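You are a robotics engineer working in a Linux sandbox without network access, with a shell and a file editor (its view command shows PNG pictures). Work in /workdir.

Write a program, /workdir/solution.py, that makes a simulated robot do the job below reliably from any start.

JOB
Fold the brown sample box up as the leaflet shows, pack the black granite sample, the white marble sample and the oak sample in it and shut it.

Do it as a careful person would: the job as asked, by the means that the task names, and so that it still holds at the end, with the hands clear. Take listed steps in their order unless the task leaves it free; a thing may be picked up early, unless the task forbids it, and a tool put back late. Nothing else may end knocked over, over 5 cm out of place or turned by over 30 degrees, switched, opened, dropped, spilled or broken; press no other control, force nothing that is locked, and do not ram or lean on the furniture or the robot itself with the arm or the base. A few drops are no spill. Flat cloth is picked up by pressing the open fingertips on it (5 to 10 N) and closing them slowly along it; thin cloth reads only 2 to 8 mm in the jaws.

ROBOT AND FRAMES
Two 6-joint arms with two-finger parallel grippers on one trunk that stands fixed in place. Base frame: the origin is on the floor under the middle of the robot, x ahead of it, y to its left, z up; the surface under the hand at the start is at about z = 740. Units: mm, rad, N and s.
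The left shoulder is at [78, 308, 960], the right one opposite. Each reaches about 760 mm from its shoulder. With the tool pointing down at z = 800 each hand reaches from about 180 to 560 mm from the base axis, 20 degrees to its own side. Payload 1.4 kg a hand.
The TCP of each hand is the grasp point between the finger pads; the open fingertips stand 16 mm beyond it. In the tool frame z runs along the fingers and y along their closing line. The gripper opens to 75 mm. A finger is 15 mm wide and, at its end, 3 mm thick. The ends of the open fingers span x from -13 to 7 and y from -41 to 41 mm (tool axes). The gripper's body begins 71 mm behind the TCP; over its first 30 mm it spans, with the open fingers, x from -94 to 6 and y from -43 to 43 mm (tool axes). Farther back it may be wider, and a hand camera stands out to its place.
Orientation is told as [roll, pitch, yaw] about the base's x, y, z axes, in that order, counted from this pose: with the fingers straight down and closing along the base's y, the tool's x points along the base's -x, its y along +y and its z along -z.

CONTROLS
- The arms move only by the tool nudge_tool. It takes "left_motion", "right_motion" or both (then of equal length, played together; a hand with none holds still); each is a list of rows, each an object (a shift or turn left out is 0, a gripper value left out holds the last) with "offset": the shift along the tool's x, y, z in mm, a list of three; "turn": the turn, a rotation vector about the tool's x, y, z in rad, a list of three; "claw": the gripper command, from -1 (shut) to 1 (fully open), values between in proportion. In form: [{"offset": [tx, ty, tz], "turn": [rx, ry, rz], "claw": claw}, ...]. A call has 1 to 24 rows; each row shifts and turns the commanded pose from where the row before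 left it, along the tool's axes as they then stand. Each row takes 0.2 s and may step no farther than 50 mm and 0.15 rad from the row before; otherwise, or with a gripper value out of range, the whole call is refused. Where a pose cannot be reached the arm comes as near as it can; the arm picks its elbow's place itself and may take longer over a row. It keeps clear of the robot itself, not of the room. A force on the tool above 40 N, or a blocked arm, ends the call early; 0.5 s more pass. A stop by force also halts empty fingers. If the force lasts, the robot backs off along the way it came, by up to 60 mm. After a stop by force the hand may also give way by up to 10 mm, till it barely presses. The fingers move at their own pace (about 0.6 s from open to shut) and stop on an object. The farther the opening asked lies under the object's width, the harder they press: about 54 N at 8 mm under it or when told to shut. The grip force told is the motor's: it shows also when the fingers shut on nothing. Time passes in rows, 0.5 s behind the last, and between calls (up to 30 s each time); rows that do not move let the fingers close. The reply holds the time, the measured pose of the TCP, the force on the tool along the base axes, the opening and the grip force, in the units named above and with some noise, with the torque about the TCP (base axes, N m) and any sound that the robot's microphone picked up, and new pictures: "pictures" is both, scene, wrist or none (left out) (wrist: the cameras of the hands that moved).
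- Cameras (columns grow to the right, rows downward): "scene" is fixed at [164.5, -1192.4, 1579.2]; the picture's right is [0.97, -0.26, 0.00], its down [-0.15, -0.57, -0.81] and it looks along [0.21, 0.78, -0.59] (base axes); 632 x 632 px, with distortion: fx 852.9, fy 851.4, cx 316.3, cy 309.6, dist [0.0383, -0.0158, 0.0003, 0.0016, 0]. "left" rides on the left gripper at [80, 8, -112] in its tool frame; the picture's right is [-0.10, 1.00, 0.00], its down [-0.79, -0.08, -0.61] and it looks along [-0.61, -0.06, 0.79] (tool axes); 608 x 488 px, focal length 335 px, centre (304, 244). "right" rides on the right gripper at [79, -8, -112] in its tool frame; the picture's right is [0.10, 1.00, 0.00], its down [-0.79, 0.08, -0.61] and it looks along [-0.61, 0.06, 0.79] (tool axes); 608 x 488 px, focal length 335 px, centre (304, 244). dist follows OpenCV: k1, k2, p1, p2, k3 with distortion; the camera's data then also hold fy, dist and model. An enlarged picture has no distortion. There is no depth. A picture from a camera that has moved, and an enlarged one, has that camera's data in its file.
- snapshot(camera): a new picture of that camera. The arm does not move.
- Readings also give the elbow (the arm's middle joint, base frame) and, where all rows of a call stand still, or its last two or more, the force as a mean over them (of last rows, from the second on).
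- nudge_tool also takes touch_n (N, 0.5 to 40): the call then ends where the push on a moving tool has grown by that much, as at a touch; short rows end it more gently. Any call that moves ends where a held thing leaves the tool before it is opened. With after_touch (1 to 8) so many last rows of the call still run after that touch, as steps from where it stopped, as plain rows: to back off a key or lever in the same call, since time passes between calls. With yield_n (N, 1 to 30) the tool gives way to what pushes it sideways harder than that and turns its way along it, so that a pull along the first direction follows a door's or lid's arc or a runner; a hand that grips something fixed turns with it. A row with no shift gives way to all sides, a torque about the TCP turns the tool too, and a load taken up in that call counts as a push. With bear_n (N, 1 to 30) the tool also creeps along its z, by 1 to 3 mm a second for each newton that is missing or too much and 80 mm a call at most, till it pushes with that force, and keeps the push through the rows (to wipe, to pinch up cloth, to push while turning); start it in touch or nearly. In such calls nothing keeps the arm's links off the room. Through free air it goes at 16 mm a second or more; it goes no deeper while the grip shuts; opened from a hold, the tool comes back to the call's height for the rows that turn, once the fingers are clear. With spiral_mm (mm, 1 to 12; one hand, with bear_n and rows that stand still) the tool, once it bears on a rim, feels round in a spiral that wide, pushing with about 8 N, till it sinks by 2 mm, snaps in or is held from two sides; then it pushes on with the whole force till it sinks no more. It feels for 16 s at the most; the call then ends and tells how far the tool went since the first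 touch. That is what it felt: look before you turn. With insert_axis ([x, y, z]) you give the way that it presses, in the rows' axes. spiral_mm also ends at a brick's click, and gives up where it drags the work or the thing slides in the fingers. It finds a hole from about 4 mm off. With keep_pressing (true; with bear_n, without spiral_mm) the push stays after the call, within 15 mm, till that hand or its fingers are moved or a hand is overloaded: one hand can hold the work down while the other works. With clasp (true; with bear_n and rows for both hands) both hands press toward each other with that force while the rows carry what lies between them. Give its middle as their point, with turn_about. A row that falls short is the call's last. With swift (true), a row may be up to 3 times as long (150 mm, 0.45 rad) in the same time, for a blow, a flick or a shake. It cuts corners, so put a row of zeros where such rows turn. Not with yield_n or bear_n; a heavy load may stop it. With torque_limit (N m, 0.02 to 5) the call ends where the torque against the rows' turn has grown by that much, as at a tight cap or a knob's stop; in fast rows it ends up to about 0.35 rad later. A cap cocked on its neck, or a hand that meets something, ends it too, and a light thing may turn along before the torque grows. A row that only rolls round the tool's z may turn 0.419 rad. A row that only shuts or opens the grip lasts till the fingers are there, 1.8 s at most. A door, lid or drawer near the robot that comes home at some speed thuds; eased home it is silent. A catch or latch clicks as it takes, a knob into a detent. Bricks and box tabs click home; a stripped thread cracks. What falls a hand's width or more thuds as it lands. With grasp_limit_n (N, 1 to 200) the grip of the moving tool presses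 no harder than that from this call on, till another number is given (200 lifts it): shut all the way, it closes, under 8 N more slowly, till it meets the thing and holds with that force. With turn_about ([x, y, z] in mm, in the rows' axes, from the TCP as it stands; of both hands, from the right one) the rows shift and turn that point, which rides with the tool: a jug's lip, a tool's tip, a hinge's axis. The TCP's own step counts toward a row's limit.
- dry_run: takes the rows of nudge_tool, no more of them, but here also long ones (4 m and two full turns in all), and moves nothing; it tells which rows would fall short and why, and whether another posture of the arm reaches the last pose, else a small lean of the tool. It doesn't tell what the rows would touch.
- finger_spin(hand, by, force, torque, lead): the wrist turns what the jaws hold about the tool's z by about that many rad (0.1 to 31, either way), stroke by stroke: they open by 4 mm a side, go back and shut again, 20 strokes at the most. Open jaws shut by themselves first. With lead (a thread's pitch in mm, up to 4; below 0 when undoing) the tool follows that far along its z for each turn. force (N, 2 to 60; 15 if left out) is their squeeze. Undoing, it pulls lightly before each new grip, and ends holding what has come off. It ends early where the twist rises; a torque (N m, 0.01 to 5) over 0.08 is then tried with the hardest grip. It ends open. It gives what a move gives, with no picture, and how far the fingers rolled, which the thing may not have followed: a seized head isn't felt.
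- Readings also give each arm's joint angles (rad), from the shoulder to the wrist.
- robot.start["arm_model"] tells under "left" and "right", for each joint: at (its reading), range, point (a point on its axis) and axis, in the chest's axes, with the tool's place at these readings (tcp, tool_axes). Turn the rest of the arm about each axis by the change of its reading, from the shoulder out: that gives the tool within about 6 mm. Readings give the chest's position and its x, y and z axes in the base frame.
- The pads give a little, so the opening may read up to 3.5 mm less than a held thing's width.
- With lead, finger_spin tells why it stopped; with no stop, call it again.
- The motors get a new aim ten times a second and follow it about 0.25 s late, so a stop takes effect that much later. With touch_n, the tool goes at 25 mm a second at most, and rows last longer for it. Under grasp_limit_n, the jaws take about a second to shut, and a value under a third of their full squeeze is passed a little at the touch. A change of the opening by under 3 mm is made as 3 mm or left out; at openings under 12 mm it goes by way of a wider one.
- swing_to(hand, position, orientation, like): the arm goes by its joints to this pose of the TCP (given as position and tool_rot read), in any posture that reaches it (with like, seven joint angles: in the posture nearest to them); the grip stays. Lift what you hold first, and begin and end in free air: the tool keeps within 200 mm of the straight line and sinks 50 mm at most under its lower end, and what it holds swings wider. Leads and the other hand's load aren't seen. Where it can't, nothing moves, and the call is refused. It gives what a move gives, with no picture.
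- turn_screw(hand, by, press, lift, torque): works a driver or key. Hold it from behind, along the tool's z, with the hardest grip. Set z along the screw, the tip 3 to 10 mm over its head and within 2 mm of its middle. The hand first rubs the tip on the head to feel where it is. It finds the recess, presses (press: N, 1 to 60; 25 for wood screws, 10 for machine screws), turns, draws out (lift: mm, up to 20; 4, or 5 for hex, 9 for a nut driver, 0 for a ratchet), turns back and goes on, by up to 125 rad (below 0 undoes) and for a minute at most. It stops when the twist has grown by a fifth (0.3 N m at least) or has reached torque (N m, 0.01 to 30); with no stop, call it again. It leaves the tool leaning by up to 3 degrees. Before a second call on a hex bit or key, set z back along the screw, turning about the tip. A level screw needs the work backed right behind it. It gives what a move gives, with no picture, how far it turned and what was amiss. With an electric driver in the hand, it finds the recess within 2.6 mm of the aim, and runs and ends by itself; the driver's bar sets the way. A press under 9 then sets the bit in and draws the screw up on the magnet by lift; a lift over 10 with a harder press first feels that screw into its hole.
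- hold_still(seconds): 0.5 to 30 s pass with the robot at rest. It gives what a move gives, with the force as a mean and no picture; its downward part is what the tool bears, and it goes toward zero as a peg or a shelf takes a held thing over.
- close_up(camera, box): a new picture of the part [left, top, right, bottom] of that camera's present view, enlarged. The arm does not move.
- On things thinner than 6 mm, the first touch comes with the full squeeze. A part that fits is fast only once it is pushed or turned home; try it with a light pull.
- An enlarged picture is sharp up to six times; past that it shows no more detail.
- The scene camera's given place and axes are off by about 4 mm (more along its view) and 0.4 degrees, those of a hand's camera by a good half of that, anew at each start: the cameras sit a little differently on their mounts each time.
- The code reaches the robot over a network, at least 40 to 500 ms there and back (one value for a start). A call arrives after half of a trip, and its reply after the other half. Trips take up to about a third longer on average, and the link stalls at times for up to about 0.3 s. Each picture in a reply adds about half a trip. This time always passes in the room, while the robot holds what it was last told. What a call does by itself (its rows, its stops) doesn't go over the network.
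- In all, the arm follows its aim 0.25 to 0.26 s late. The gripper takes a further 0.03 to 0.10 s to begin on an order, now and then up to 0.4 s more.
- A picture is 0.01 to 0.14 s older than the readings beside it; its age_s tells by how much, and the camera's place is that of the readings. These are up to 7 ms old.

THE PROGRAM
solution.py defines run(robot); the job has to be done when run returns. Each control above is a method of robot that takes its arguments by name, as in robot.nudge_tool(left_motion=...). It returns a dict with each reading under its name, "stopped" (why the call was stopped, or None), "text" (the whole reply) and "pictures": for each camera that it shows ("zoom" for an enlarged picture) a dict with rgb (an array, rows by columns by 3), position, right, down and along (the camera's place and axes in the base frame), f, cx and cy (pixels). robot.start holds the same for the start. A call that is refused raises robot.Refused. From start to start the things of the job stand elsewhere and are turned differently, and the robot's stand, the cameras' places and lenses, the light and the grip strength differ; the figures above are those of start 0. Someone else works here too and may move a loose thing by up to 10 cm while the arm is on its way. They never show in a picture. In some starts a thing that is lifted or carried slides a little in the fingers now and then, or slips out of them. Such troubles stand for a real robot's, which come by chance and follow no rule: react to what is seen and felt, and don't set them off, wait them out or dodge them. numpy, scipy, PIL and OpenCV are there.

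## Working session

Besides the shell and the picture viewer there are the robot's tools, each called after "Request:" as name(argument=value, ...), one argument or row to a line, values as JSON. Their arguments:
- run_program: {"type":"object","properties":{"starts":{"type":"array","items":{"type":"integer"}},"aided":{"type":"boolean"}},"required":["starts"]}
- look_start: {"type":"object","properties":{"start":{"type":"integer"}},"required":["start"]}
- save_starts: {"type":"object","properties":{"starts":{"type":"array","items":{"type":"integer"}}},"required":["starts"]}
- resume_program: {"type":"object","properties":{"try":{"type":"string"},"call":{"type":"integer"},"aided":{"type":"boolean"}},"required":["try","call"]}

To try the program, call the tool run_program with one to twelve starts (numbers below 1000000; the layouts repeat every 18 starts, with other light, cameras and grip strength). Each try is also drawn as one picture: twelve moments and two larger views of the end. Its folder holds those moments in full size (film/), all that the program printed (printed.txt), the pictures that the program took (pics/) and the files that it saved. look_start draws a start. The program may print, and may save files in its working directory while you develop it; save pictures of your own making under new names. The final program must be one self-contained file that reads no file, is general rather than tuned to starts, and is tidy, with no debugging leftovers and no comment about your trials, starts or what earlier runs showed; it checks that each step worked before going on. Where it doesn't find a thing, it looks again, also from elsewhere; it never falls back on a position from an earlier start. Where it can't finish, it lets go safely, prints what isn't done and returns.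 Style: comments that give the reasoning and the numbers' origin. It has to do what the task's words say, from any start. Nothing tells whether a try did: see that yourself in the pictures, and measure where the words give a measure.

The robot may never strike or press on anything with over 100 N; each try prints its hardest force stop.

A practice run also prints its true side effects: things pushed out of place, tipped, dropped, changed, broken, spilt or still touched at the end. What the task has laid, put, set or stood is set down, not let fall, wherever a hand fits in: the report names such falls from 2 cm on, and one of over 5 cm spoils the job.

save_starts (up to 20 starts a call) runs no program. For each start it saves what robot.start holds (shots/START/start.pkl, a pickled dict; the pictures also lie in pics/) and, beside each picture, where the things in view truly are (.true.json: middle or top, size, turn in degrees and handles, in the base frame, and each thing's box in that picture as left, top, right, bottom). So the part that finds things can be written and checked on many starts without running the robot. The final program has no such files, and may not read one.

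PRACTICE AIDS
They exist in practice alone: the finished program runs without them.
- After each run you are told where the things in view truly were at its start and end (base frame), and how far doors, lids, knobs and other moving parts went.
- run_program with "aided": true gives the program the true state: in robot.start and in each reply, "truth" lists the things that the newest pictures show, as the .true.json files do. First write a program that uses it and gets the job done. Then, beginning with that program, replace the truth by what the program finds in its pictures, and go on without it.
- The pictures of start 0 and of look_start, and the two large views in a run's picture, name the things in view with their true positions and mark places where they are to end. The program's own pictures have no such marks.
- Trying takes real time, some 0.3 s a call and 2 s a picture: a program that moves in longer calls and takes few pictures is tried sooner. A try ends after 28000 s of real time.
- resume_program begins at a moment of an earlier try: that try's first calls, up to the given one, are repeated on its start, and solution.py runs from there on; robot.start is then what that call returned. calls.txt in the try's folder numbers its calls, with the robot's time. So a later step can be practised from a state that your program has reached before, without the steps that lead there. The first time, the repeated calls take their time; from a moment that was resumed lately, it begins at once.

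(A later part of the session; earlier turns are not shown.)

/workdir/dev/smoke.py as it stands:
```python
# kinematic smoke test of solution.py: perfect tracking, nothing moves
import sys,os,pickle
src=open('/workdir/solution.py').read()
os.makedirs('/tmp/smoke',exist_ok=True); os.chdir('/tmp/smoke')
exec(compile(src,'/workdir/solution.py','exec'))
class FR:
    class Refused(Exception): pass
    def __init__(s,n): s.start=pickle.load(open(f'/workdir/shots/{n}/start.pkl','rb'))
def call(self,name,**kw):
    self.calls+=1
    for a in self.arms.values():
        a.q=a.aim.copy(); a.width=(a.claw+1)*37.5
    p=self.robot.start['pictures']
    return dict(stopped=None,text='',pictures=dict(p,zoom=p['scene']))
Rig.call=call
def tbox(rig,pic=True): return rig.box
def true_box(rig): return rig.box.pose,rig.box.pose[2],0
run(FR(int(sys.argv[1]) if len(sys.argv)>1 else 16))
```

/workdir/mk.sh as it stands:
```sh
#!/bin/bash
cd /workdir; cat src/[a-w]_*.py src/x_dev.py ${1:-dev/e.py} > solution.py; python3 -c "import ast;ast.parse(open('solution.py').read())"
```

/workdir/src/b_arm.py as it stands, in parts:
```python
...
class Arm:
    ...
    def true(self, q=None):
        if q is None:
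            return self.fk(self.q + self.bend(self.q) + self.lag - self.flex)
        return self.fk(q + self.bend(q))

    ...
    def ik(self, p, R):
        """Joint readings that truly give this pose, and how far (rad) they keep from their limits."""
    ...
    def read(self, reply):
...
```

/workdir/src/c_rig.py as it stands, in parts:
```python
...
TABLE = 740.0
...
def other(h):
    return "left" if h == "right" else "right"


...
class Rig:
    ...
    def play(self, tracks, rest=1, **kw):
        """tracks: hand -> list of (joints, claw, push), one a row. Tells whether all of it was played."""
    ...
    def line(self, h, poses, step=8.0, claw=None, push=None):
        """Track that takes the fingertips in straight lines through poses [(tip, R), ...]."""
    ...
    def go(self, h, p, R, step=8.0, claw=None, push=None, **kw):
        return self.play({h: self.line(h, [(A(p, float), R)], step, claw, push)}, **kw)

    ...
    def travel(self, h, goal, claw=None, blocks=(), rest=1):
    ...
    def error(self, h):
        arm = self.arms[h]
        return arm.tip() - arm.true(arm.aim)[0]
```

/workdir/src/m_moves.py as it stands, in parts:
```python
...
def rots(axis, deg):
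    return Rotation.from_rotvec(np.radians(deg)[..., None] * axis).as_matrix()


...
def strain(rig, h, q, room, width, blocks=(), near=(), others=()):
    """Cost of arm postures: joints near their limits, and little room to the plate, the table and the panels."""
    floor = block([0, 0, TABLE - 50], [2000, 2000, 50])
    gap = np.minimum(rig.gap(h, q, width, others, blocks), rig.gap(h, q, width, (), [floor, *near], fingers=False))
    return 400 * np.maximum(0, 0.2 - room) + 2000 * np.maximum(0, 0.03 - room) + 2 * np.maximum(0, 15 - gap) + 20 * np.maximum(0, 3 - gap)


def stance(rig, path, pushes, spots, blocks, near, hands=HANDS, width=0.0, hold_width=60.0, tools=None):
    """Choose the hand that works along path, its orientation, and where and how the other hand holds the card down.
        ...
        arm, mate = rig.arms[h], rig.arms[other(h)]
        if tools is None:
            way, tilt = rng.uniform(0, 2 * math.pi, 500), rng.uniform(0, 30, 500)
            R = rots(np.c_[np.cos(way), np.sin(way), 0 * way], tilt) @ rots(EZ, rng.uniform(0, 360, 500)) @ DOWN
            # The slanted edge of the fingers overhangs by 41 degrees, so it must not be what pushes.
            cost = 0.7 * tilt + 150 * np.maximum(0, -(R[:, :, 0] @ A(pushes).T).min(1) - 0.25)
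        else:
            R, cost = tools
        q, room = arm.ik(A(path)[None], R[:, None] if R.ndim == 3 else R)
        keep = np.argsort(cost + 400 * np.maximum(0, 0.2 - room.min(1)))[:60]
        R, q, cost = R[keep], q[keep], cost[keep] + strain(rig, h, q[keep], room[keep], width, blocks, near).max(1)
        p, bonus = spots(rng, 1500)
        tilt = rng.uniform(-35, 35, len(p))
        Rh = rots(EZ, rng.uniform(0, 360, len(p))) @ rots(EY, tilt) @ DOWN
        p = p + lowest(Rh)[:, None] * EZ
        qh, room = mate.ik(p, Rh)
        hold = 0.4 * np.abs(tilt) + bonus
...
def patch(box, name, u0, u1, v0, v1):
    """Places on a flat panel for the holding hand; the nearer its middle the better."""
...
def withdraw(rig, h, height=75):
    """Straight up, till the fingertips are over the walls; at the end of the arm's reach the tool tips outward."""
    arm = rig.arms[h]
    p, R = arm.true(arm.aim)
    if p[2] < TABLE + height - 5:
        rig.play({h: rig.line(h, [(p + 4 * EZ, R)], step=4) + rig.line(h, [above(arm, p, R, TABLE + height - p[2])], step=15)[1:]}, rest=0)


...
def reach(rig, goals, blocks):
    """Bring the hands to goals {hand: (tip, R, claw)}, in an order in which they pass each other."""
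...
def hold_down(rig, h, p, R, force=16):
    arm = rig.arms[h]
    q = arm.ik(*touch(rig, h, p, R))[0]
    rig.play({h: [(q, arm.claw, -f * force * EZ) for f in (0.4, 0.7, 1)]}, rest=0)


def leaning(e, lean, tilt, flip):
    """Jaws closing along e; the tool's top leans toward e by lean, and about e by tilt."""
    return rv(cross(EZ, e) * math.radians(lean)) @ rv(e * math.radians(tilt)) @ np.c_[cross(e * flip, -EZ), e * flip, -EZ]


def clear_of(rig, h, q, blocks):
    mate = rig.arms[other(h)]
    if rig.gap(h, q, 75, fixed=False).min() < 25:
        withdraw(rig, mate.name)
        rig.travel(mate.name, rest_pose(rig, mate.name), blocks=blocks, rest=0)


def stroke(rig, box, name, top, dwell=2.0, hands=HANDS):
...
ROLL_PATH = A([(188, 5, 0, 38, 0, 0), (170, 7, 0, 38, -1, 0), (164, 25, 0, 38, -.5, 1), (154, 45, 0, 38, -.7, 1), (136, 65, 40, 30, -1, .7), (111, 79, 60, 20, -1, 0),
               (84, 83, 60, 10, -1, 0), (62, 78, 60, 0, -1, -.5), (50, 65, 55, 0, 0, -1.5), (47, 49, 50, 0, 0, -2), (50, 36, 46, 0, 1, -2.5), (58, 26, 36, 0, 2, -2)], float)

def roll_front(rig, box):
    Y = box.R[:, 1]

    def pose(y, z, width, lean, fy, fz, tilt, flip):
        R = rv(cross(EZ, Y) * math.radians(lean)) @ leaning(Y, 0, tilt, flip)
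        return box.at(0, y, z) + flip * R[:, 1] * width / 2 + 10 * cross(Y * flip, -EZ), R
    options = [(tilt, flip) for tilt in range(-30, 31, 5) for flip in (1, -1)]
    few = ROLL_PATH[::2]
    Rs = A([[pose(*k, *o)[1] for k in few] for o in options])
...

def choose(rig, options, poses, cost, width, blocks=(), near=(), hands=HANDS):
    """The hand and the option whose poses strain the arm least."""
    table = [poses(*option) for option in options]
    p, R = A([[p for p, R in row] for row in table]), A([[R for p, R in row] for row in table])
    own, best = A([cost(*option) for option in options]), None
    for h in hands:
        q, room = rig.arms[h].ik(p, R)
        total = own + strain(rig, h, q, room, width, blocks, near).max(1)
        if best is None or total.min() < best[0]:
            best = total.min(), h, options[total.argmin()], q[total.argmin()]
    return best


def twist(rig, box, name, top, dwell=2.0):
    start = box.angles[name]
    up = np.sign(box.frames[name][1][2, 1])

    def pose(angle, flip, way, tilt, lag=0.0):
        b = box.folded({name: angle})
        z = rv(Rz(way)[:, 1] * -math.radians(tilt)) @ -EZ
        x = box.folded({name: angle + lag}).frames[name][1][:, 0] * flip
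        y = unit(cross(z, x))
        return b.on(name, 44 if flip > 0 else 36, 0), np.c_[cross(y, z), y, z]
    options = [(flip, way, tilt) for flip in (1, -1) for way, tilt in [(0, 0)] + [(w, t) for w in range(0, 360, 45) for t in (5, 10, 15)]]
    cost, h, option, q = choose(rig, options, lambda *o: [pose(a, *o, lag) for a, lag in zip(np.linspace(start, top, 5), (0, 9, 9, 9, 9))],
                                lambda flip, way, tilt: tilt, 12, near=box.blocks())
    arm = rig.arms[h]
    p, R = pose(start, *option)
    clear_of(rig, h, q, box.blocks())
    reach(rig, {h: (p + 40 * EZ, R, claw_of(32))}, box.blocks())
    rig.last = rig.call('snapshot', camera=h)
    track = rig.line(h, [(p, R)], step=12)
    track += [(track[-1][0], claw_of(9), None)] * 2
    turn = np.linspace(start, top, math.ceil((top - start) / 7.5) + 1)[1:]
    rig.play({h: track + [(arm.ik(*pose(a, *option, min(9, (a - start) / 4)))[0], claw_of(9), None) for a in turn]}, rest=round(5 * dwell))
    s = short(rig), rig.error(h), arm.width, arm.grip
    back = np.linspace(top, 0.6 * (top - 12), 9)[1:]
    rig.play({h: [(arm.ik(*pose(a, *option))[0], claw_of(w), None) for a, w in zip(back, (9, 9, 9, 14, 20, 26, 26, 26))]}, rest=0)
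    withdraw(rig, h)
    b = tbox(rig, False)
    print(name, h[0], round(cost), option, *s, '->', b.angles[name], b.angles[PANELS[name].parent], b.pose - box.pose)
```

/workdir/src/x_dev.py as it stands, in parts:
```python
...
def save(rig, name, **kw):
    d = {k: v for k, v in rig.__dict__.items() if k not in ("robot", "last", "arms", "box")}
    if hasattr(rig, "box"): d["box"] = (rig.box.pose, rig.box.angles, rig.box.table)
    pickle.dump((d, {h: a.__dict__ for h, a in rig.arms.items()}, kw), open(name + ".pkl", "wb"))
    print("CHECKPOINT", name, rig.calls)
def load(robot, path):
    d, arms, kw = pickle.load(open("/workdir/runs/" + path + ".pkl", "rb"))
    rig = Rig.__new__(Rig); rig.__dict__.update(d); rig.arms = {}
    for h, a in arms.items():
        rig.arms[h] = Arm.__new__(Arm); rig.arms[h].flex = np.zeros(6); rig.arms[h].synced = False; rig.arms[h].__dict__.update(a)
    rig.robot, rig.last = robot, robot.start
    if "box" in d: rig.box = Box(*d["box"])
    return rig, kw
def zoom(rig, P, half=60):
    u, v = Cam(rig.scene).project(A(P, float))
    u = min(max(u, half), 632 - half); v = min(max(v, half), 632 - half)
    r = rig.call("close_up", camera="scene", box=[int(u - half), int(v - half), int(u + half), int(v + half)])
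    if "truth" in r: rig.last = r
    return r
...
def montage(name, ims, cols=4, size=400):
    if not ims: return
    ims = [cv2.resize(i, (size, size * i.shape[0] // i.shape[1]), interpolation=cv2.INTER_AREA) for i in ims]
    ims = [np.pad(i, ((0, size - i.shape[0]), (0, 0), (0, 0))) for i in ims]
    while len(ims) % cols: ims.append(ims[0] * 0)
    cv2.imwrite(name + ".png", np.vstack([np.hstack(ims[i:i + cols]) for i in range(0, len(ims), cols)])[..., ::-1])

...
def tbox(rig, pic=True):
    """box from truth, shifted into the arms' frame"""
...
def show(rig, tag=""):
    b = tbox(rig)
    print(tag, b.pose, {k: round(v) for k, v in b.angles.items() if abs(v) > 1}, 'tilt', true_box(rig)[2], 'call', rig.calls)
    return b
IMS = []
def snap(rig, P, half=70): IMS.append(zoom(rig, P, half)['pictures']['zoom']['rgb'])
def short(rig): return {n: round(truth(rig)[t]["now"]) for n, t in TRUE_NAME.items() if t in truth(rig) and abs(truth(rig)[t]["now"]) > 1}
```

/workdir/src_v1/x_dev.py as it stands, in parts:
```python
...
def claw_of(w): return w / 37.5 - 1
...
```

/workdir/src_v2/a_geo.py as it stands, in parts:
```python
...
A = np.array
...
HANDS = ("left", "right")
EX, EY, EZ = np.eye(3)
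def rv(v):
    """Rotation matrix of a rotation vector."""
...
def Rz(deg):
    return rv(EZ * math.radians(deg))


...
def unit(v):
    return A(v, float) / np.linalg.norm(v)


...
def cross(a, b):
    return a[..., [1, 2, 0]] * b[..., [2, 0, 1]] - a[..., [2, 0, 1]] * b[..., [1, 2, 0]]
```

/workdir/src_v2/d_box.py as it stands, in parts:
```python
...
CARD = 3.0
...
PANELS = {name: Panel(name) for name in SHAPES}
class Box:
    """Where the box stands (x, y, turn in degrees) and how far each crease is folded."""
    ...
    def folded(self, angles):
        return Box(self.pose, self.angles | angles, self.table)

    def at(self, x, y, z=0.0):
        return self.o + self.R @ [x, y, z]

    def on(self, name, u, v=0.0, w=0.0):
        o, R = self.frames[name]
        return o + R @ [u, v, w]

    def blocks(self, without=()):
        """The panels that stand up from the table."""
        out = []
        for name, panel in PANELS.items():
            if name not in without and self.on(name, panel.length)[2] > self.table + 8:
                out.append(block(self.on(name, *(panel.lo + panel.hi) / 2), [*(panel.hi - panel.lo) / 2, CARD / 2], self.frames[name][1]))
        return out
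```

View /workdir/dev/rect.png

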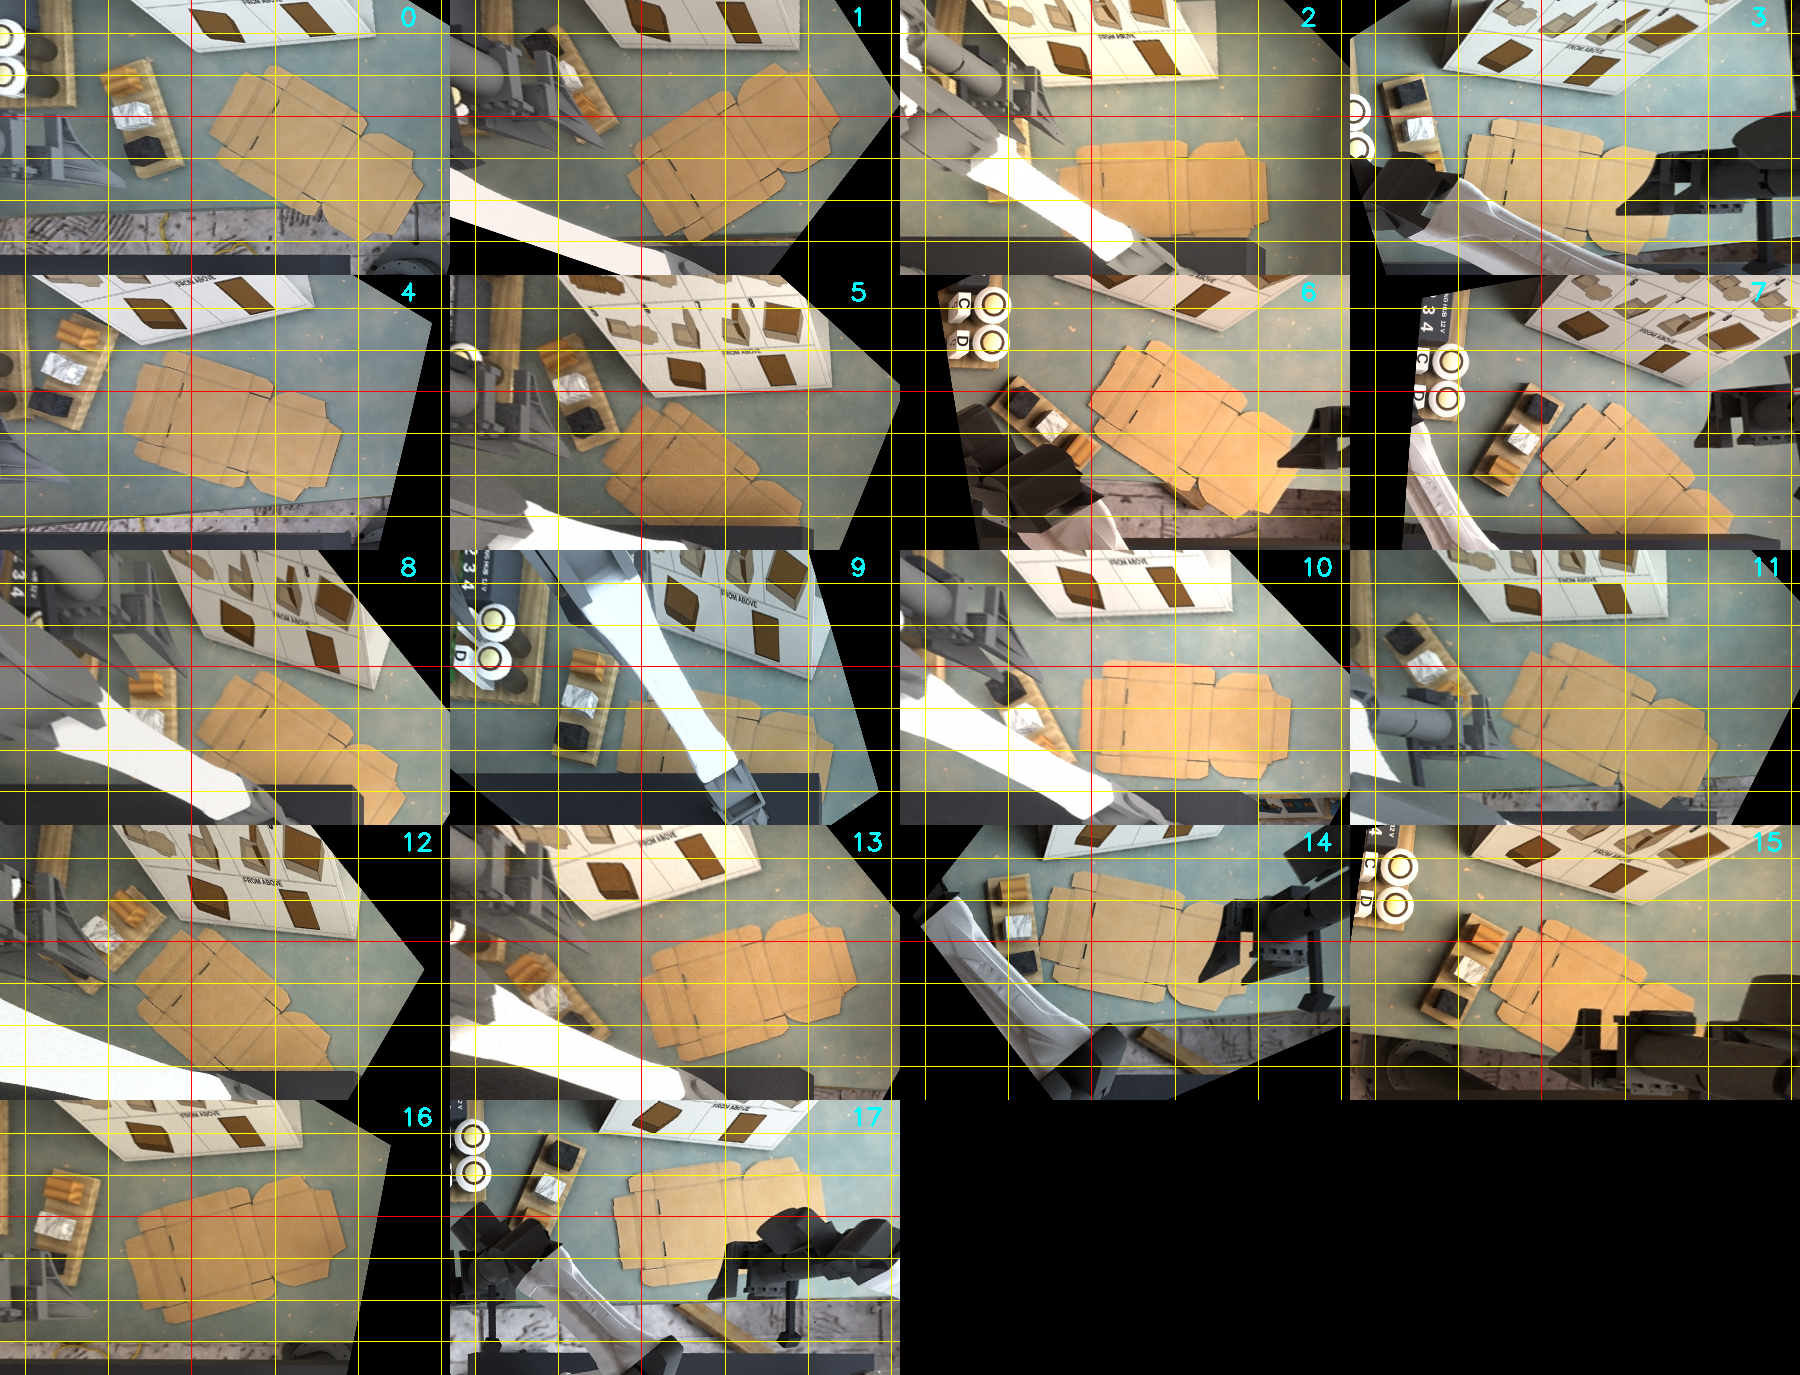

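```bash
cd /workdir && cp -r src src_v3 && python3 - <<'E'
s=open('src/m_moves.py').read()
# drop twist, move choose up
a=s.index("def twist(");s=s[:a]
a=s.index("def roll_front");b=s.index("def choose")
s=s[:a]+'''PALM = A([-88, 0, -87.0])


def roll_front(rig, box):
    Y = box.R[:, 1]

    def pose(y, z, width, lean, fy, fz, tilt, flip):
        R = rv(cross(EZ, Y) * math.radians(lean)) @ leaning(Y, 0, tilt, flip)
        return box.at(0, y, z) + flip * R[:, 1] * width / 2 + 48 * cross(Y * flip, -EZ), R
    options = [(tilt, flip) for tilt in range(-20, 21, 5) for flip in (1, -1)]
    table = [[pose(*k, *o) for k in ROLL_PATH[::2]] + [pose(72, 20, 12, 0, 0, 0, 28 * o[1], o[1])] for o in options]
    ps, Rs = A([[p for p, R in row] for row in table]), A([[R for p, R in row] for row in table])
    h, R, (ph, Rh) = stance(rig, ps, None, patch(box, "base", -110, -20, -20, 20),
                            [], box.blocks(["inner"]), width=55, tools=(Rs, A([0.5 * abs(t) for t, f in options])))
    tilt, flip = option = options[np.abs(Rs - R).sum((1, 2, 3)).argmin()]
    arm = rig.arms[h]
    first, R = pose(*ROLL_PATH[0], *option)
    reach(rig, {other(h): (ph + 60 * EZ, Rh, claw_of(60)), h: (first + 55 * EZ, R, -1)}, box.blocks())
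    hold_down(rig, other(h), ph, Rh)
    rig.go(h, first + 2 * EZ, R, step=15)

    def lead():
        p, R = arm.true()
        return (p - flip * R[:, 1] * arm.width / 2 - box.o) @ box.R

    def tell(tag):
        snap(rig, box.at(0, 80, 30), 90)
        print(tag, list(short(rig).values())[:5], arm.width, arm.grip, lead(), arm.force[2])
    ks = np.vstack([np.linspace(a, b, 4)[1:] for a, b in zip(ROLL_PATH[:-1], ROLL_PATH[1:])])
    rig.play({h: [(arm.ik(*pose(*k, *option))[0], claw_of(k[2]), box.R @ [0, *k[4:]]) for k in ks]}, rest=0)
    for f in (8, 11, 14, 16):
        z = lead()[2] - 6
        if z < 24:
            break
        y = np.interp(z, [25, 45], [58, 48])
        rig.play({h: [(arm.ik(*pose(y, z, 40, 0, 0, 0, *option))[0], claw_of(40), f * (-EZ + max(0, 45 - z) / 60 * Y))]}, rest=3)
        tell(f)
    rig.play({h: [(arm.ik(*pose(72, 12, 11, 0, 0, 0, *option))[0], -1, None)]}, rest=9, grasp_limit_n=25)
    tell('pinch')
    rig.play({h: [(arm.aim, claw_of(13), None)] * 2 + [(arm.ik(*pose(71.5, z, 13, 0, 0, 0, t, flip))[0], claw_of(13), None)
                                                     for z, t in np.linspace((12, tilt), (26, 28 * flip), 7)[1:]]})
    tell('tilt')
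    for f in (0, 6, 12):
        p, R = pose(71.5, lead()[2] - (8 if f == 0 else 2), 13, 0, 0, 0, 28 * flip, flip)
        push = np.r_[-f * EZ, cross(R @ PALM, -f * EZ)]
        rig.play({h: [(arm.ik(p, R)[0], claw_of(13), push)]}, rest=3)
        tell(('palm', f))
    rig.play({h: [(arm.aim, -1, push)]}, rest=5, grasp_limit_n=15)
    tell('pinch')
    rig.play({h: [(arm.aim, claw_of(34), push)] * 3 + [(arm.aim, claw_of(34), None)]}, grasp_limit_n=200)
    withdraw(rig, h)
    withdraw(rig, other(h))
    tell('end')


'''+s[b:]
open('src/m_moves.py','w').write(s)
open('src/n_site.py','w').write('''# ---------------------------------------------------------------- where to work
CELL, CORNER, CELLS = 10.0, A([-200.0, -900.0]), (110, 160)
GRID = np.stack([*np.meshgrid(*(CORNER[i] + CELL * np.arange(CELLS[i]) for i in (0, 1)), indexing="ij"), np.full(CELLS, TABLE)], -1)


def depth_map(inside):
    """How far each cell of the table's plane lies inside a region (below 0: outside)."""
    a, b = (cv2.distanceTransform(m.astype(np.uint8), cv2.DIST_L2, 5) for m in (inside, ~inside))
    return CELL * (a - b - 0.5 * np.sign(a - b))


def look_up(field, P):
    return map_coordinates(field, np.moveaxis((P[..., :2] - CORNER) / CELL, -1, 0), order=1, mode="nearest")


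def placed(poses, P):
    """Points of a box at the origin, for each of a stack of box poses."""
    return np.einsum("bij,...j->b...i", rots(EZ, poses[:, 2]), P) + (poses * [1, 1, 0]).reshape(-1, *[1] * (P.ndim - 1), 3)


def footprint(box):
    return np.vstack([np.linspace(box.on(name, *a), box.on(name, *b), 2 + int(np.linalg.norm(b - a) / 30))[1:]
                      for name, panel in PANELS.items() for a, b in zip(panel.outline, np.roll(panel.outline, 1, 0))])


def stroke_job(name):
    o, Rp = Box([0, 0, 0]).frames[name]
    e = Rp[:, 0]
    options = [(v, tilt, flip) for v in (-15, 15) for tilt in (-10, 0, 10) for flip in (1, -1)]
    table = [[(o + v * Rp[:, 1] - 20 * e + flip * R[:, 1] * w / 2 + 2 * EZ, R)
              for R, w in ((leaning(e, 4, tilt, flip), 75), (leaning(e, -42, tilt, flip), 50))] for v, tilt, flip in options]
    return HANDS, table, A([0.9 * abs(tilt) for v, tilt, flip in options]), A([o - 35 * e, o + 65 * e])


def job_cost(rig, poses, job):
    hands, table, own, feet = job
    p = placed(poses, A([[p for p, R in row] for row in table]))
    R = np.einsum("bij,okjl->bokil", rots(EZ, poses[:, 2]), A([[R for p, R in row] for row in table]))
    best = np.full(len(poses), 500.0)
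    for h in hands:
        q, room = rig.arms[h].ik(p, R)
        cost = own + 400 * np.maximum(0, 0.2 - room).max(-1)
        fair = np.nonzero(cost < np.minimum(70, cost.min(1, keepdims=True) + 15))
        np.minimum.at(best, fair[0], own[fair[1]] + strain(rig, h, q[fair], room[fair], 70).max(-1))
    feet = placed(poses, feet)
    return best + 3 * np.maximum(0, 10 - look_up(rig.firm, feet).min(1)) + 3 * np.maximum(0, 20 - look_up(rig.clear, feet).min(1))


def site(rig, box, jobs, later=(), turn=True):
    """The pose of the box, not far from its present one, from which the jobs (and if cheaply, the later ones) are best done."""
    steps = np.arange(-240, 241, 20.0), np.arange(-90, 91, 7.5) if turn else [0]
    d = np.stack(np.meshgrid(steps[0][3:-3], steps[0] * 1.5, steps[1], indexing="ij"), -1).reshape(-1, 3)
    effort = np.linalg.norm(d * [1, 1, 3], axis=1)
    cost, poses = 0.03 * effort + 8 * (effort > 0), box.pose + d
    edge = footprint(Box([0, 0, 0], box.angles))
    now = look_up(rig.clear, placed(box.pose[None], edge)).min()
    for t in (1, 0.75, 0.5, 0.25):
        way = placed(box.pose + t * (poses - box.pose), edge)
        cost = cost + 3 * np.maximum(0, 50 - look_up(rig.firm, way.mean(1)))
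        cost = cost + 2 * np.maximum(0, (20 if t == 1 else min(now, 8)) - look_up(rig.clear, way).min(1))
        poses, cost = poses[cost < cost.min() + 60], cost[cost < cost.min() + 60]
    for weight, limit, job in [(1, 500, job) for job in jobs] + [(0.25, 20, job) for job in later]:
        cost = cost + weight * np.minimum(job_cost(rig, poses, job), limit)
        keep = np.argsort(cost)[:600]
        poses, cost = poses[keep], cost[keep]
    print("site", box.pose, poses[0], round(cost[0]), [round(job_cost(rig, poses[:1], j)[0]) for j in [*jobs, *later]])
    return poses[0]


def carry(rig, box, goal):
    """Take the box by a wall that stands and slide it to the goal."""
    n = math.ceil(np.linalg.norm((goal - box.pose) * [1, 1, 4]) / 16)
    if n == 0:
        return
    walls = [name for name in ("far side", "near side", "front") if box.angles[name] > 65]

    def pose(t, wall, v, tilt, flip):
        b = Box(box.pose + t * (goal - box.pose), box.angles, box.table)
        o, Rp = b.frames[wall]
        return b.on(wall, 20, v, 3.5 * (wall == "front")), leaning(unit(Rp[:, 2] * [1, 1, 0]), box.angles[wall] - 90, tilt, flip)
    options = [(wall, v, tilt, flip) for wall in walls for v in (-30, 30) for tilt in (-20, 0, 20) for flip in (1, -1) if tilt * flip <= 0]
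    cost, h, option, q = choose(rig, options, lambda *o: [pose(t, *o) for t in (0, 0.5, 1)],
                                lambda wall, v, tilt, flip: 0.3 * abs(tilt) + 30 * (v * flip < 0), 45)
    arm = rig.arms[h]
    p, R = pose(0, *option)
    clear_of(rig, h, q, box.blocks())
    reach(rig, {h: (p + 45 * EZ, R, claw_of(40))}, box.blocks())
    rig.play({h: rig.line(h, [(p, R)], step=15)}, rest=0)
    rig.play({h: [(arm.aim, -1, None)]}, rest=8, grasp_limit_n=10)
    rig.play({h: [(arm.ik(*pose(t, *option))[0], -1, None) for t in np.linspace(0, 1, n + 1)[1:]]})
    w = arm.width
    rig.play({h: [(arm.aim, claw_of(30), None)]}, grasp_limit_n=200)
    withdraw(rig, h)
    print("carry", h, round(cost), option, w, tbox(rig).pose - goal)


def upright_job(hands, points, tilts=(0, -20)):
    """A job for jaws that close along the box's y at these points."""
    options = [(tilt * flip, flip) for tilt in tilts for flip in (1, -1)]
    return (hands, [[(A(p) + TABLE * EZ, leaning(EY, lean, *o)) for *p, lean in points] for o in options],
            A([0.5 * abs(tilt) for tilt, flip in options]), A([[0, 0, TABLE]]))


PLACES = [(38, 30), (-38, 30), (0, -36)]


def pack(rig, box, centre, yaw, place):
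    def poses(across, tilt, flip, end):
        R = leaning(Rz(yaw + 90 * across) @ EY, 0, tilt, flip)
        R1 = Rz(box.pose[2] + 180 * end - yaw) @ R
        return [(centre - 3 * EZ, R), (centre + 70 * EZ, R), (box.at(*place, 85), R1), (box.at(*place, 10), R1)]
    options = [(across, tilt * flip, flip, end) for across in (0, 1) for tilt in range(-40, 11, 10) for flip in (1, -1) for end in (0, 1)]
    cost, h, option, q = choose(rig, options, poses, lambda across, tilt, flip, end: 25 * across + 0.5 * abs(tilt), 70, box.blocks())
    arm = rig.arms[h]
    take, high, over, put = poses(*option)
    clear_of(rig, h, q, box.blocks())
    reach(rig, {h: (*high, 1)}, box.blocks())
    rig.play({h: rig.line(h, [take], step=15)})
    rig.play({h: [(arm.aim, -1, None)]}, rest=3)
    w = arm.width
    rig.play({h: rig.line(h, [high], step=20)}, rest=0)
    rig.travel(h, q[2], blocks=box.blocks())
    rig.play({h: rig.line(h, [(put[0] - 3 * EZ, put[1])], step=12)})
    rig.play({h: [(arm.aim, claw_of(w + 10), None)]})
    withdraw(rig, h)
    print("pack", h, round(cost), option, w)


def raise_lid(rig, box, top=55):
    def pose(angle, v, tilt, flip):
        b = box.folded({"back": angle})
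        R = leaning(box.R[:, 1], angle + box.angles["lid"] + box.angles["flap"] - 90, tilt, flip)
        return b.on("flap", 14, v), R
    options = [(v, tilt * flip, flip) for v in (-30, 0, 30) for tilt in (-20, -10, 0, 10) for flip in (1, -1)]
    angles = np.linspace(box.angles["back"], top, 12)
    cost, h, option, q = choose(rig, options, lambda *o: [pose(a, *o) for a in angles[[0, 6, -1]]], lambda v, tilt, flip: 0.3 * abs(tilt), 40)
    arm = rig.arms[h]
    p, R = pose(angles[0], *option)
    clear_of(rig, h, q, box.blocks())
    reach(rig, {h: (p + 45 * EZ, R, claw_of(40))}, box.blocks())
    rig.play({h: rig.line(h, [(p, R)], step=15)}, rest=0)
    rig.play({h: [(arm.aim, -1, None)]}, rest=8, grasp_limit_n=8)
    rig.play({h: [(arm.ik(*pose(a, *option))[0], -1, None) for a in angles[1:]]}, rest=10)
    snap(rig, box.at(0, -80, 60), 150)
    s = short(rig)
    rig.play({h: [(arm.ik(*pose(a, *option))[0], -1, None) for a in angles[-2:3:-2]]}, rest=0)
    rig.play({h: [(arm.aim, claw_of(45), None)]}, grasp_limit_n=200)
    p, R = arm.true(arm.aim)
    rig.go(h, p - 35 * R[:, 2], R, step=15)
    print("raise", h, round(cost), option, s)


def lid_states(box, back=90):
    start = box.angles["back"]
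    return ([box.folded({"back": a, "lid": max(8, box.angles["lid"])}) for a in np.linspace(start, back, 10)]
            + [box.folded({"back": back, "lid": a}) for a in np.linspace(max(8, box.angles["lid"]), 180 - back, 16)[1:]])


def shut_lid(rig, box):
    states = [box] + lid_states(box)

    def pose(b, lean, tilt, flip):
        up = b.angles["back"] + b.angles["lid"]
        R = leaning(-box.R[:, 1], np.interp(up, [20, 150], [lean, 0]), tilt, flip)
        corner = b.on("lid", PANELS["lid"].length, 0, -CARD / 2)
        d = unit(-box.R[:, 1] - (-box.R[:, 1] @ R[:, 2]) * R[:, 2])
        hooked = corner + min(22, (corner[2] - box.table - 6) / -R[2, 2]) * R[:, 2] + 6 * d
        flat = b.on("lid", PANELS["lid"].length - 22, 0, -CARD / 2 - 2)
        return (flat if (hooked - flat) @ b.frames["lid"][1][:, 2] > 0 else hooked), R
    options = [(lean, tilt, flip) for lean in (38, 25) for tilt in (-20, -10, 0, 10, 20) for flip in (1, -1)]
    cost, h, option, q = choose(rig, options, lambda *o: [pose(b, *o) for b in states[::5]], lambda lean, tilt, flip: 38 - lean + 0.3 * abs(tilt), 0)
    arm = rig.arms[h]
    p, R = pose(box, *option)
    p = p - 20 * box.R[:, 1]
    clear_of(rig, h, q, box.blocks())
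    reach(rig, {h: (p + 60 * EZ, R, -1)}, box.blocks())
    rig.play({h: rig.line(h, [(p, R)], step=20) + [(arm.ik(*pose(b, *option))[0], -1, None) for b in states[:16]]})
    print("shut", h, round(cost), option)
    for i in range(16, len(states), 2):
        rig.play({h: [(arm.ik(*pose(b, *option))[0], -1, None) for b in states[i:i + 2]]})
        snap(rig, box.at(0, 0, 50), 120)
        print({k: v for k, v in short(rig).items() if k in ('back', 'lid', 'flap') or 'wing' in k}, rig.error(h) @ box.R)
    for f in (4, 9):
        rig.play({h: [(arm.aim, -1, -f * EZ)]}, rest=4)
        snap(rig, box.at(0, 0, 50), 120)
        print(f, {k: v for k, v in short(rig).items() if k in ('back', 'lid', 'flap') or 'wing' in k}, rig.error(h) @ box.R)
    withdraw(rig, h, 170)
    snap(rig, box.at(0, 0, 50), 120)
''')
open('src/x_dev.py','a').write('''
def dev_ground(rig, edge=190, foot=((630, 160), (665, -265)), board=(464, 290, -103)):
    rig.firm = depth_map(GRID[..., 0] > edge)
    a, b = A(foot, float); t = unit(b - a); n = A([-t[1], t[0]])
    d = GRID[..., :2] - a
    taken = (d @ n > 0) & (d @ t > 0) & (d @ t < np.linalg.norm(b - a))
    taken |= (np.abs((GRID - [*board[:2], TABLE]) @ Rz(board[2])) < [50, 130, 1]).all(-1)
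    rig.clear = depth_map(~taken)
def fold_flat(rig, name, want, top, dwell):
    for k in range(5):
        b = tbox(rig)
        if b.angles[name] >= want: break
        stroke(rig, b, name, top, dwell if b.angles[name] > 25 else 1)
''')
E
cat > dev/e.py <<'E'
import time
def run(robot):
    rig,kw=load(robot,'051_start16/d')
    dev_ground(rig)
    t=time.time()
    try:
        roll_front(rig,rig.box)
        b=show(rig)
        save(rig,'e')
        montage('m',IMS); IMS.clear()
        if b.angles['front']<80 and 'truth' in rig.last: return
        carry(rig,b,site(rig,b,[stroke_job(n) for n in ('far wing','near wing','flap')]))
        fold_flat(rig,'far wing',84,155,8); fold_flat(rig,'near wing',84,155,8); fold_flat(rig,'flap',96,175,10)
        b=show(rig)
        carry(rig,b,site(rig,b,[upright_job(('left',),[(38,30,10,0),(-38,30,80,0),(0,-36,80,0)]),upright_job(('right',),[(0,-282,15,0),(0,-190,170,55),(0,-290,20,-30),(0,-90,180,-15),(0,50,50,0)])]))
        for (c,yaw),place in zip((((381,309,762),-100),((464,290,762),-107),((547,270,762),-101)),PLACES):
            pack(rig,tbox(rig),A(c)+rig.delta[[0,1,3]],yaw,place)
        b=show(rig); save(rig,'f')
        raise_lid(rig,b)
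        b=show(rig); save(rig,'g')
        shut_lid(rig,b)
        show(rig)
    finally:
        montage('n',IMS)
        print(time.time()-t,time.process_time(),rig.delta)
E
./mk.sh && python3 dev/smoke.py 2>&1 | grep -v '^far wing\|^near wing\|^flap' | tail -40
```

```text
0.008569002151489258 0.521640004 [ 2.4  3.3  0.8 -1. ]
Traceback (most recent call last):
  File "/workdir/dev/smoke.py", line 18, in <module>
    run(FR(int(sys.argv[1]) if len(sys.argv)>1 else 16))
    ~~~^^^^^^^^^^^^^^^^^^^^^^^^^^^^^^^^^^^^^^^^^^^^^^^^^
  File "/workdir/solution.py", line 1222, in run
    roll_front(rig,rig.box)
    ~~~~~~~~~~^^^^^^^^^^^^^
  File "/workdir/solution.py", line 865, in roll_front
    h, R, (ph, Rh) = stance(rig, ps, None, patch(box, "base", -110, -20, -20, 20),
                     ~~~~~~^^^^^^^^^^^^^^^^^^^^^^^^^^^^^^^^^^^^^^^^^^^^^^^^^^^^^^^
  File "/workdir/solution.py", line 646, in stance
    keep = np.argsort(cost + 400 * np.maximum(0, 0.2 - room.min(1)))[:60]
                      ~~~~~^~~~~~~~~~~~~~~~~~~~~~~~~~~~~~~~~~~~~~~~
ValueError: operands could not be broadcast together with shapes (18,) (1,7) 
```

```bash
cd /workdir && sed -i 's/q, room = arm.ik(A(path)\[None\], R/q, room = arm.ik(A(path), R/' src/m_moves.py && sed -i 's/ + 30 \* (v \* flip < 0), 45)/, 45)/' src/n_site.py && cat >> src/x_dev.py <<'E'
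def fake(rig, pose=None, **kw): pass
E
cat > /tmp/p.py <<'E'
s=open('/workdir/dev/smoke.py').read()
s=s.replace("run(FR(","""def fake(rig,pose=None,**kw): rig.box=Box(rig.box.pose if pose is None else pose,rig.box.angles|{k.replace('_',' '):v for k,v in kw.items()},rig.box.table)
_carry=carry
def carry(rig,box,goal): _carry(rig,box,goal); fake(rig,goal)
run(FR(""")
open('/workdir/dev/smoke.py','w').write(s)
s=open('/workdir/dev/e.py').read()
s=s.replace("roll_front(rig,rig.box)\n","roll_front(rig,rig.box); fake(rig,front=90,top=90,inner=90,far_side=88,near_side=88)\n")
s=s.replace("175,10)\n","175,10); fake(rig,far_wing=88,near_wing=88,flap=98)\n").replace("raise_lid(rig,b)\n","raise_lid(rig,b); fake(rig,back=13)\n")
open('/workdir/dev/e.py','w').write(s)
E
python3 /tmp/p.py; ./mk.sh && python3 dev/smoke.py 2>&1 | uniq | cut -c1-150| tail -50
```

```text
stance left 29 [15.3  3.8 19.5]
pinch [] 0.0 38.1 [-48.8  76.5  12. ] 0.9
tilt [] 13.0 38.1 [-48.7  70.5  26. ] 0.9
('palm', 0) [] 13.0 38.1 [-48.7  70.5  18. ] 0.9
('palm', 6) [] 13.0 38.1 [-48.3  70.2  16.6] 0.9
('palm', 12) [] 13.0 38.1 [-48.   69.8  15.8] 0.9
pinch [] 0.0 38.1 [-48.   76.3  15.7] 0.9
end [] 34.0 38.1 [-48.7  60.1  76. ] 0.9
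 [391.4 -16.7  13.7] {'front': 90, 'top': 90, 'inner': 90, 'flap': 31, 'far side': 88, 'far front ear': 88, 'far back ear': 85, 'near side': 88, 'near
CHECKPOINT e 240
site [391.4 -16.7  13.7] [371.4 -16.7  -1.3] 9 [0, 0, 0]
carry left 0 ('near side', -30, 0, 1) 0.0 [20.  0. 15.]
far wing r 0 (0, 0, 1, -44) w62 g0 u-14 l-4 a[]|w0 g0 u13 l-4 a[]| 0.1 [0. 0. 0.]
near wing r 0 (0, 0, -1, -44) w62 g0 u-14 l-4 a[]|w0 g0 u11 l-4 a[]| 0.1 [0. 0. 0.]
flap r 0 (0, 0, -1, -44) w75 g0 u-34 l-2 a[]|w0 g0 u-0 l-2 a[]| 30.7 [0. 0. 0.]
 [371.4 -16.7  -1.3] {'front': 90, 'top': 90, 'inner': 90, 'flap': 98, 'far side': 88, 'far front ear': 88, 'far back ear': 85, 'far wing': 88, 'near 
site [371.4 -16.7  -1.3] [331.4 -76.7  21.2] 11 [0, 0]
carry left 0 ('near side', -30, 0, 1) 0.0 [ 40.   60.  -22.5]
pack left 67 (1, -10, 1, 1) 0.0
pack left 47 (1, 0, 1, 1) 0.0
pack left 0 (0, 0, 1, 1) 0.0
 [331.4 -76.7  21.2] {'front': 90, 'top': 90, 'inner': 90, 'flap': 98, 'far side': 88, 'far front ear': 88, 'far back ear': 85, 'far wing': 88, 'near 
CHECKPOINT f 346
raise right 0 (-30, 0, 1) {}
 [331.4 -76.7  21.2] {'front': 90, 'top': 90, 'inner': 90, 'back': 13, 'flap': 98, 'far side': 88, 'far front ear': 88, 'far back ear': 85, 'far wing'
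CHECKPOINT g 357
shut right 3 (38, 10, -1)
{} [ 0.1 -0.4 -0.4]
{} [ 0.1 -0.4 -0.5]
{} [ 0.1 -0.5 -0.5]
{} [ 0.1 -0.5 -0.4]
4 {} [ 0.4 -0.3 -0.1]
9 {} [ 0.8 -0.1  0.4]
 [331.4 -76.7  21.2] {'front': 90, 'top': 90, 'inner': 90, 'back': 13, 'flap': 98, 'far side': 88, 'far front ear': 88, 'far back ear': 85, 'far wing'
4.417172431945801 4.950296635 [ 2.4  3.3  0.8 -1. ]
```

```bash
cd /workdir && sed -i 's/^PLACES = .*/PLACES = [(38, 24), (-38, 24), (0, -41)]/; s/25 \* across + 0.5 \* abs(tilt), 70, box.blocks())/25 * across + 0.5 * abs(tilt), 60, near=box.blocks())/' src/n_site.py && ./mk.sh && python3 dev/smoke.py 2>&1 | grep pack
```

```text
pack left 0 (0, 0, 1, 0) 0.0
pack left 0 (0, 0, 1, 0) 0.0
pack left 0 (0, 0, 1, 1) 0.0
```

Request:
resume_program(
  try="051_start16",
  call=217,
  aided=true,
)

```text
start 16: the program ran to its end; ended at 523 s after 32 calls; force stops 0; side effects: none; picture: runs/052_start16/film.png
truly, at the start (base frame, mm): brown sample box middle [401.0, -45.0, 741.0], turned -164.0 degrees; black granite sample middle [381.0, 309.0, 762.0], turned -100.0 degrees; brown sample box inside top [402.0, -46.0, 743.0], turned -164.0 degrees; white marble sample middle [464.0, 290.0, 762.0], turned -107.0 degrees; oak sample middle [547.0, 270.0, 762.0], turned -101.0 degrees; sample board middle [464.0, 290.0, 746.0], turned -103.0 degrees; brown sample box right front ear middle [261.0, 27.0, 741.0], turned to -0.0 degrees (shut 90.0, open 0.0); brown sample box right side middle [291.0, -76.0, 741.0], turned to 0.0 degrees (shut 90.0, open 0.0); brown sample box inner wall middle [358.0, 108.0, 741.0], turned to 0.0 degrees (shut 90.0, open 0.0); brown sample box front wall middle [373.0, 57.0, 741.0], turned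 to -0.0 degrees (shut 90.0, open 0.0); brown sample box wall top middle [365.0, 82.0, 741.0], turned to -0.0 degrees (shut 90.0, open 0.0); brown sample box left front ear middle [483.0, 90.0, 741.0], turned to -0.0 degrees (shut 90.0, open 0.0); brown sample box right back ear middle [319.0, -177.0, 741.0], turned to 0.0 degrees (shut 90.0, open 0.0); brown sample box back wall middle [430.0, -146.0, 741.0], turned to -0.0 degrees (shut 90.0, open 0.0); brown sample box left side middle [512.0, -13.0, 741.0], turned to 0.0 degrees (shut 90.0, open 0.0); brown sample box right lid wing middle [357.0, -274.0, 741.0], turned to 0.0 degrees (shut 90.0, open 0.0)
truly, at the end (base frame, mm): brown sample box middle [389.0, -19.0, 742.0], turned -168.0 degrees; black granite sample middle [381.0, 309.0, 762.0], turned -100.0 degrees; brown sample box inside top [390.0, -20.0, 743.0], turned -168.0 degrees; oak sample middle [547.0, 270.0, 762.0], turned -101.0 degrees; brown sample box inner wall middle [370.0, 70.0, 796.0], turned to 70.5 degrees (shut 90.0, open 0.0); brown sample box right front ear middle [308.0, 47.0, 769.0], turned to 84.5 degrees (shut 90.0, open 0.0); brown sample box front wall middle [369.0, 75.0, 760.0], turned to 51.8 degrees (shut 90.0, open 0.0); brown sample box left back ear middle [473.0, -83.0, 769.0], turned to 85.1 degrees (shut 90.0, open 0.0); brown sample box back wall middle [411.0, -122.0, 742.0], turned to -0.0 degrees (shut 90.0, open 0.0); brown sample box right back ear middle [339.0, -111.0, 768.0], turned to 86.2 degrees (shut 90.0, open 0.0); brown sample box right side middle [297.0, -39.0, 765.0], turned to 82.7 degrees (shut 90.0, open 0.0); brown sample box left front ear middle [437.0, 73.0, 769.0], turned to 87.9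 degrees (shut 90.0, open 0.0); brown sample box left side middle [482.0, 1.0, 765.0], turned to 81.5 degrees (shut 90.0, open 0.0); brown sample box lid middle [432.0, -220.0, 741.0], turned to 0.0 degrees (shut 90.0, open 0.0); brown sample box left lid wing middle [536.0, -201.0, 742.0], turned to 0.1 degrees (shut 90.0, open 0.0); brown sample box right lid wing middle [330.0, -244.0, 742.0], turned to 0.1 degrees (shut 90.0, open 0.0)
truly, parts that move: brown sample box right front ear turns from 90 (shut) to 0 (open) degrees: -0 at the start, -0 to 151.4 on the way, 84.5 at the end; brown sample box right side turns from 90 (shut) to 0 (open) degrees: 0 at the start, 0 to 87.7 on the way, 82.7 at the end; brown sample box inner wall turns from 90 (shut) to 0 (open) degrees: 0 at the start, 0 to 121.1 on the way, 70.5 at the end; brown sample box front wall turns from 90 (shut) to 0 (open) degrees: -0 at the start, -0.1 to 90.6 on the way, 51.8 at the end; brown sample box wall top turns from 90 (shut) to 0 (open) degrees: -0 at the start, -0 to 58.3 on the way, 29.6 at the end; brown sample box left front ear turns from 90 (shut) to 0 (open) degrees: -0 at the start, -0.9 to 157.4 on the way, 87.9 at the end; brown sample box right back ear turns from 90 (shut) to 0 (open) degrees: 0 at the start, 0 to 154.4 on the way, 86.2 at the end; brown sample box back wall turns from 90 (shut) to 0 (open) degrees: -0 at the start, -0.4 to 0.9 on the way, -0 at the end
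stance left 29 [15.3  3.8 19.5]
ANCHOR left [-3.3  2.9 -3.3] [1.5 0.9 0.7]
8 [89, 48, 82, 85, 91] 39.8 0.8 [-48.1  55.3  35.8] 4.0
11 [88, 48, 93, 85, 89] 40.0 1.2 [-48.6  59.7  31.8] 8.5
14 [89, 50, 108, 86, 90] 40.0 2.2 [-48.3  60.1   9.9] 8.9
pinch [91, 58, 121, 88, 90] 8.8 30.1 [-49.   75.4   3.9] 0.4
tilt [90, 52, 120, 88, 90] 13.5 3.6 [-46.9  73.3  22.4] 1.7
('palm', 0) [90, 51, 120, 88, 90] 13.2 2.7 [-47.1  73.   22.5] 6.7
('palm', 6) [90, 51, 120, 88, 90] 13.2 3.5 [-46.8  73.2  23.4] 4.9
('palm', 12) [90, 52, 118, 88, 90] 13.5 3.6 [-47.   72.9  23.8] 10.4
pinch [90, 54, 121, 88, 90] 10.5 10.8 [-47.4  75.3  23.8] 9.3
end [52, 30, 70, 82, 88] 33.5 0.1 [-46.   59.7  76.4] -2.8
 [391.4 -15.7  12.8] {'front': 52, 'top': 30, 'inner': 70, 'flap': 31, 'far side': 82, 'far front ear': 88, 'far back ear': 85, 'near side': 83, 'near front ear': 84, 'near back ear': 86} tilt 0 call 249
CHECKPOINT e 249
99.30972647666931 1.238130447 [ 2.4  3.3  0.8 -1. ]
```

```bash
cd /workdir && ls runs/052_start16/pics | tail -12; python3 - <<'E'
import cv2,glob,numpy as np
f=sorted(glob.glob('runs/052_start16/pics/*zoom.png'))
ims=[cv2.imread(x) for x in (f[3],f[7])]
cv2.imwrite('/tmp/v.png',np.hstack(ims))
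E
```

```text
288_zoom.json
288_zoom.png
290_zoom.json
290_zoom.png
292_zoom.json
292_zoom.png
295_zoom.json
295_zoom.png
299_zoom.json
299_zoom.png
300_zoom.json
300_zoom.png
```

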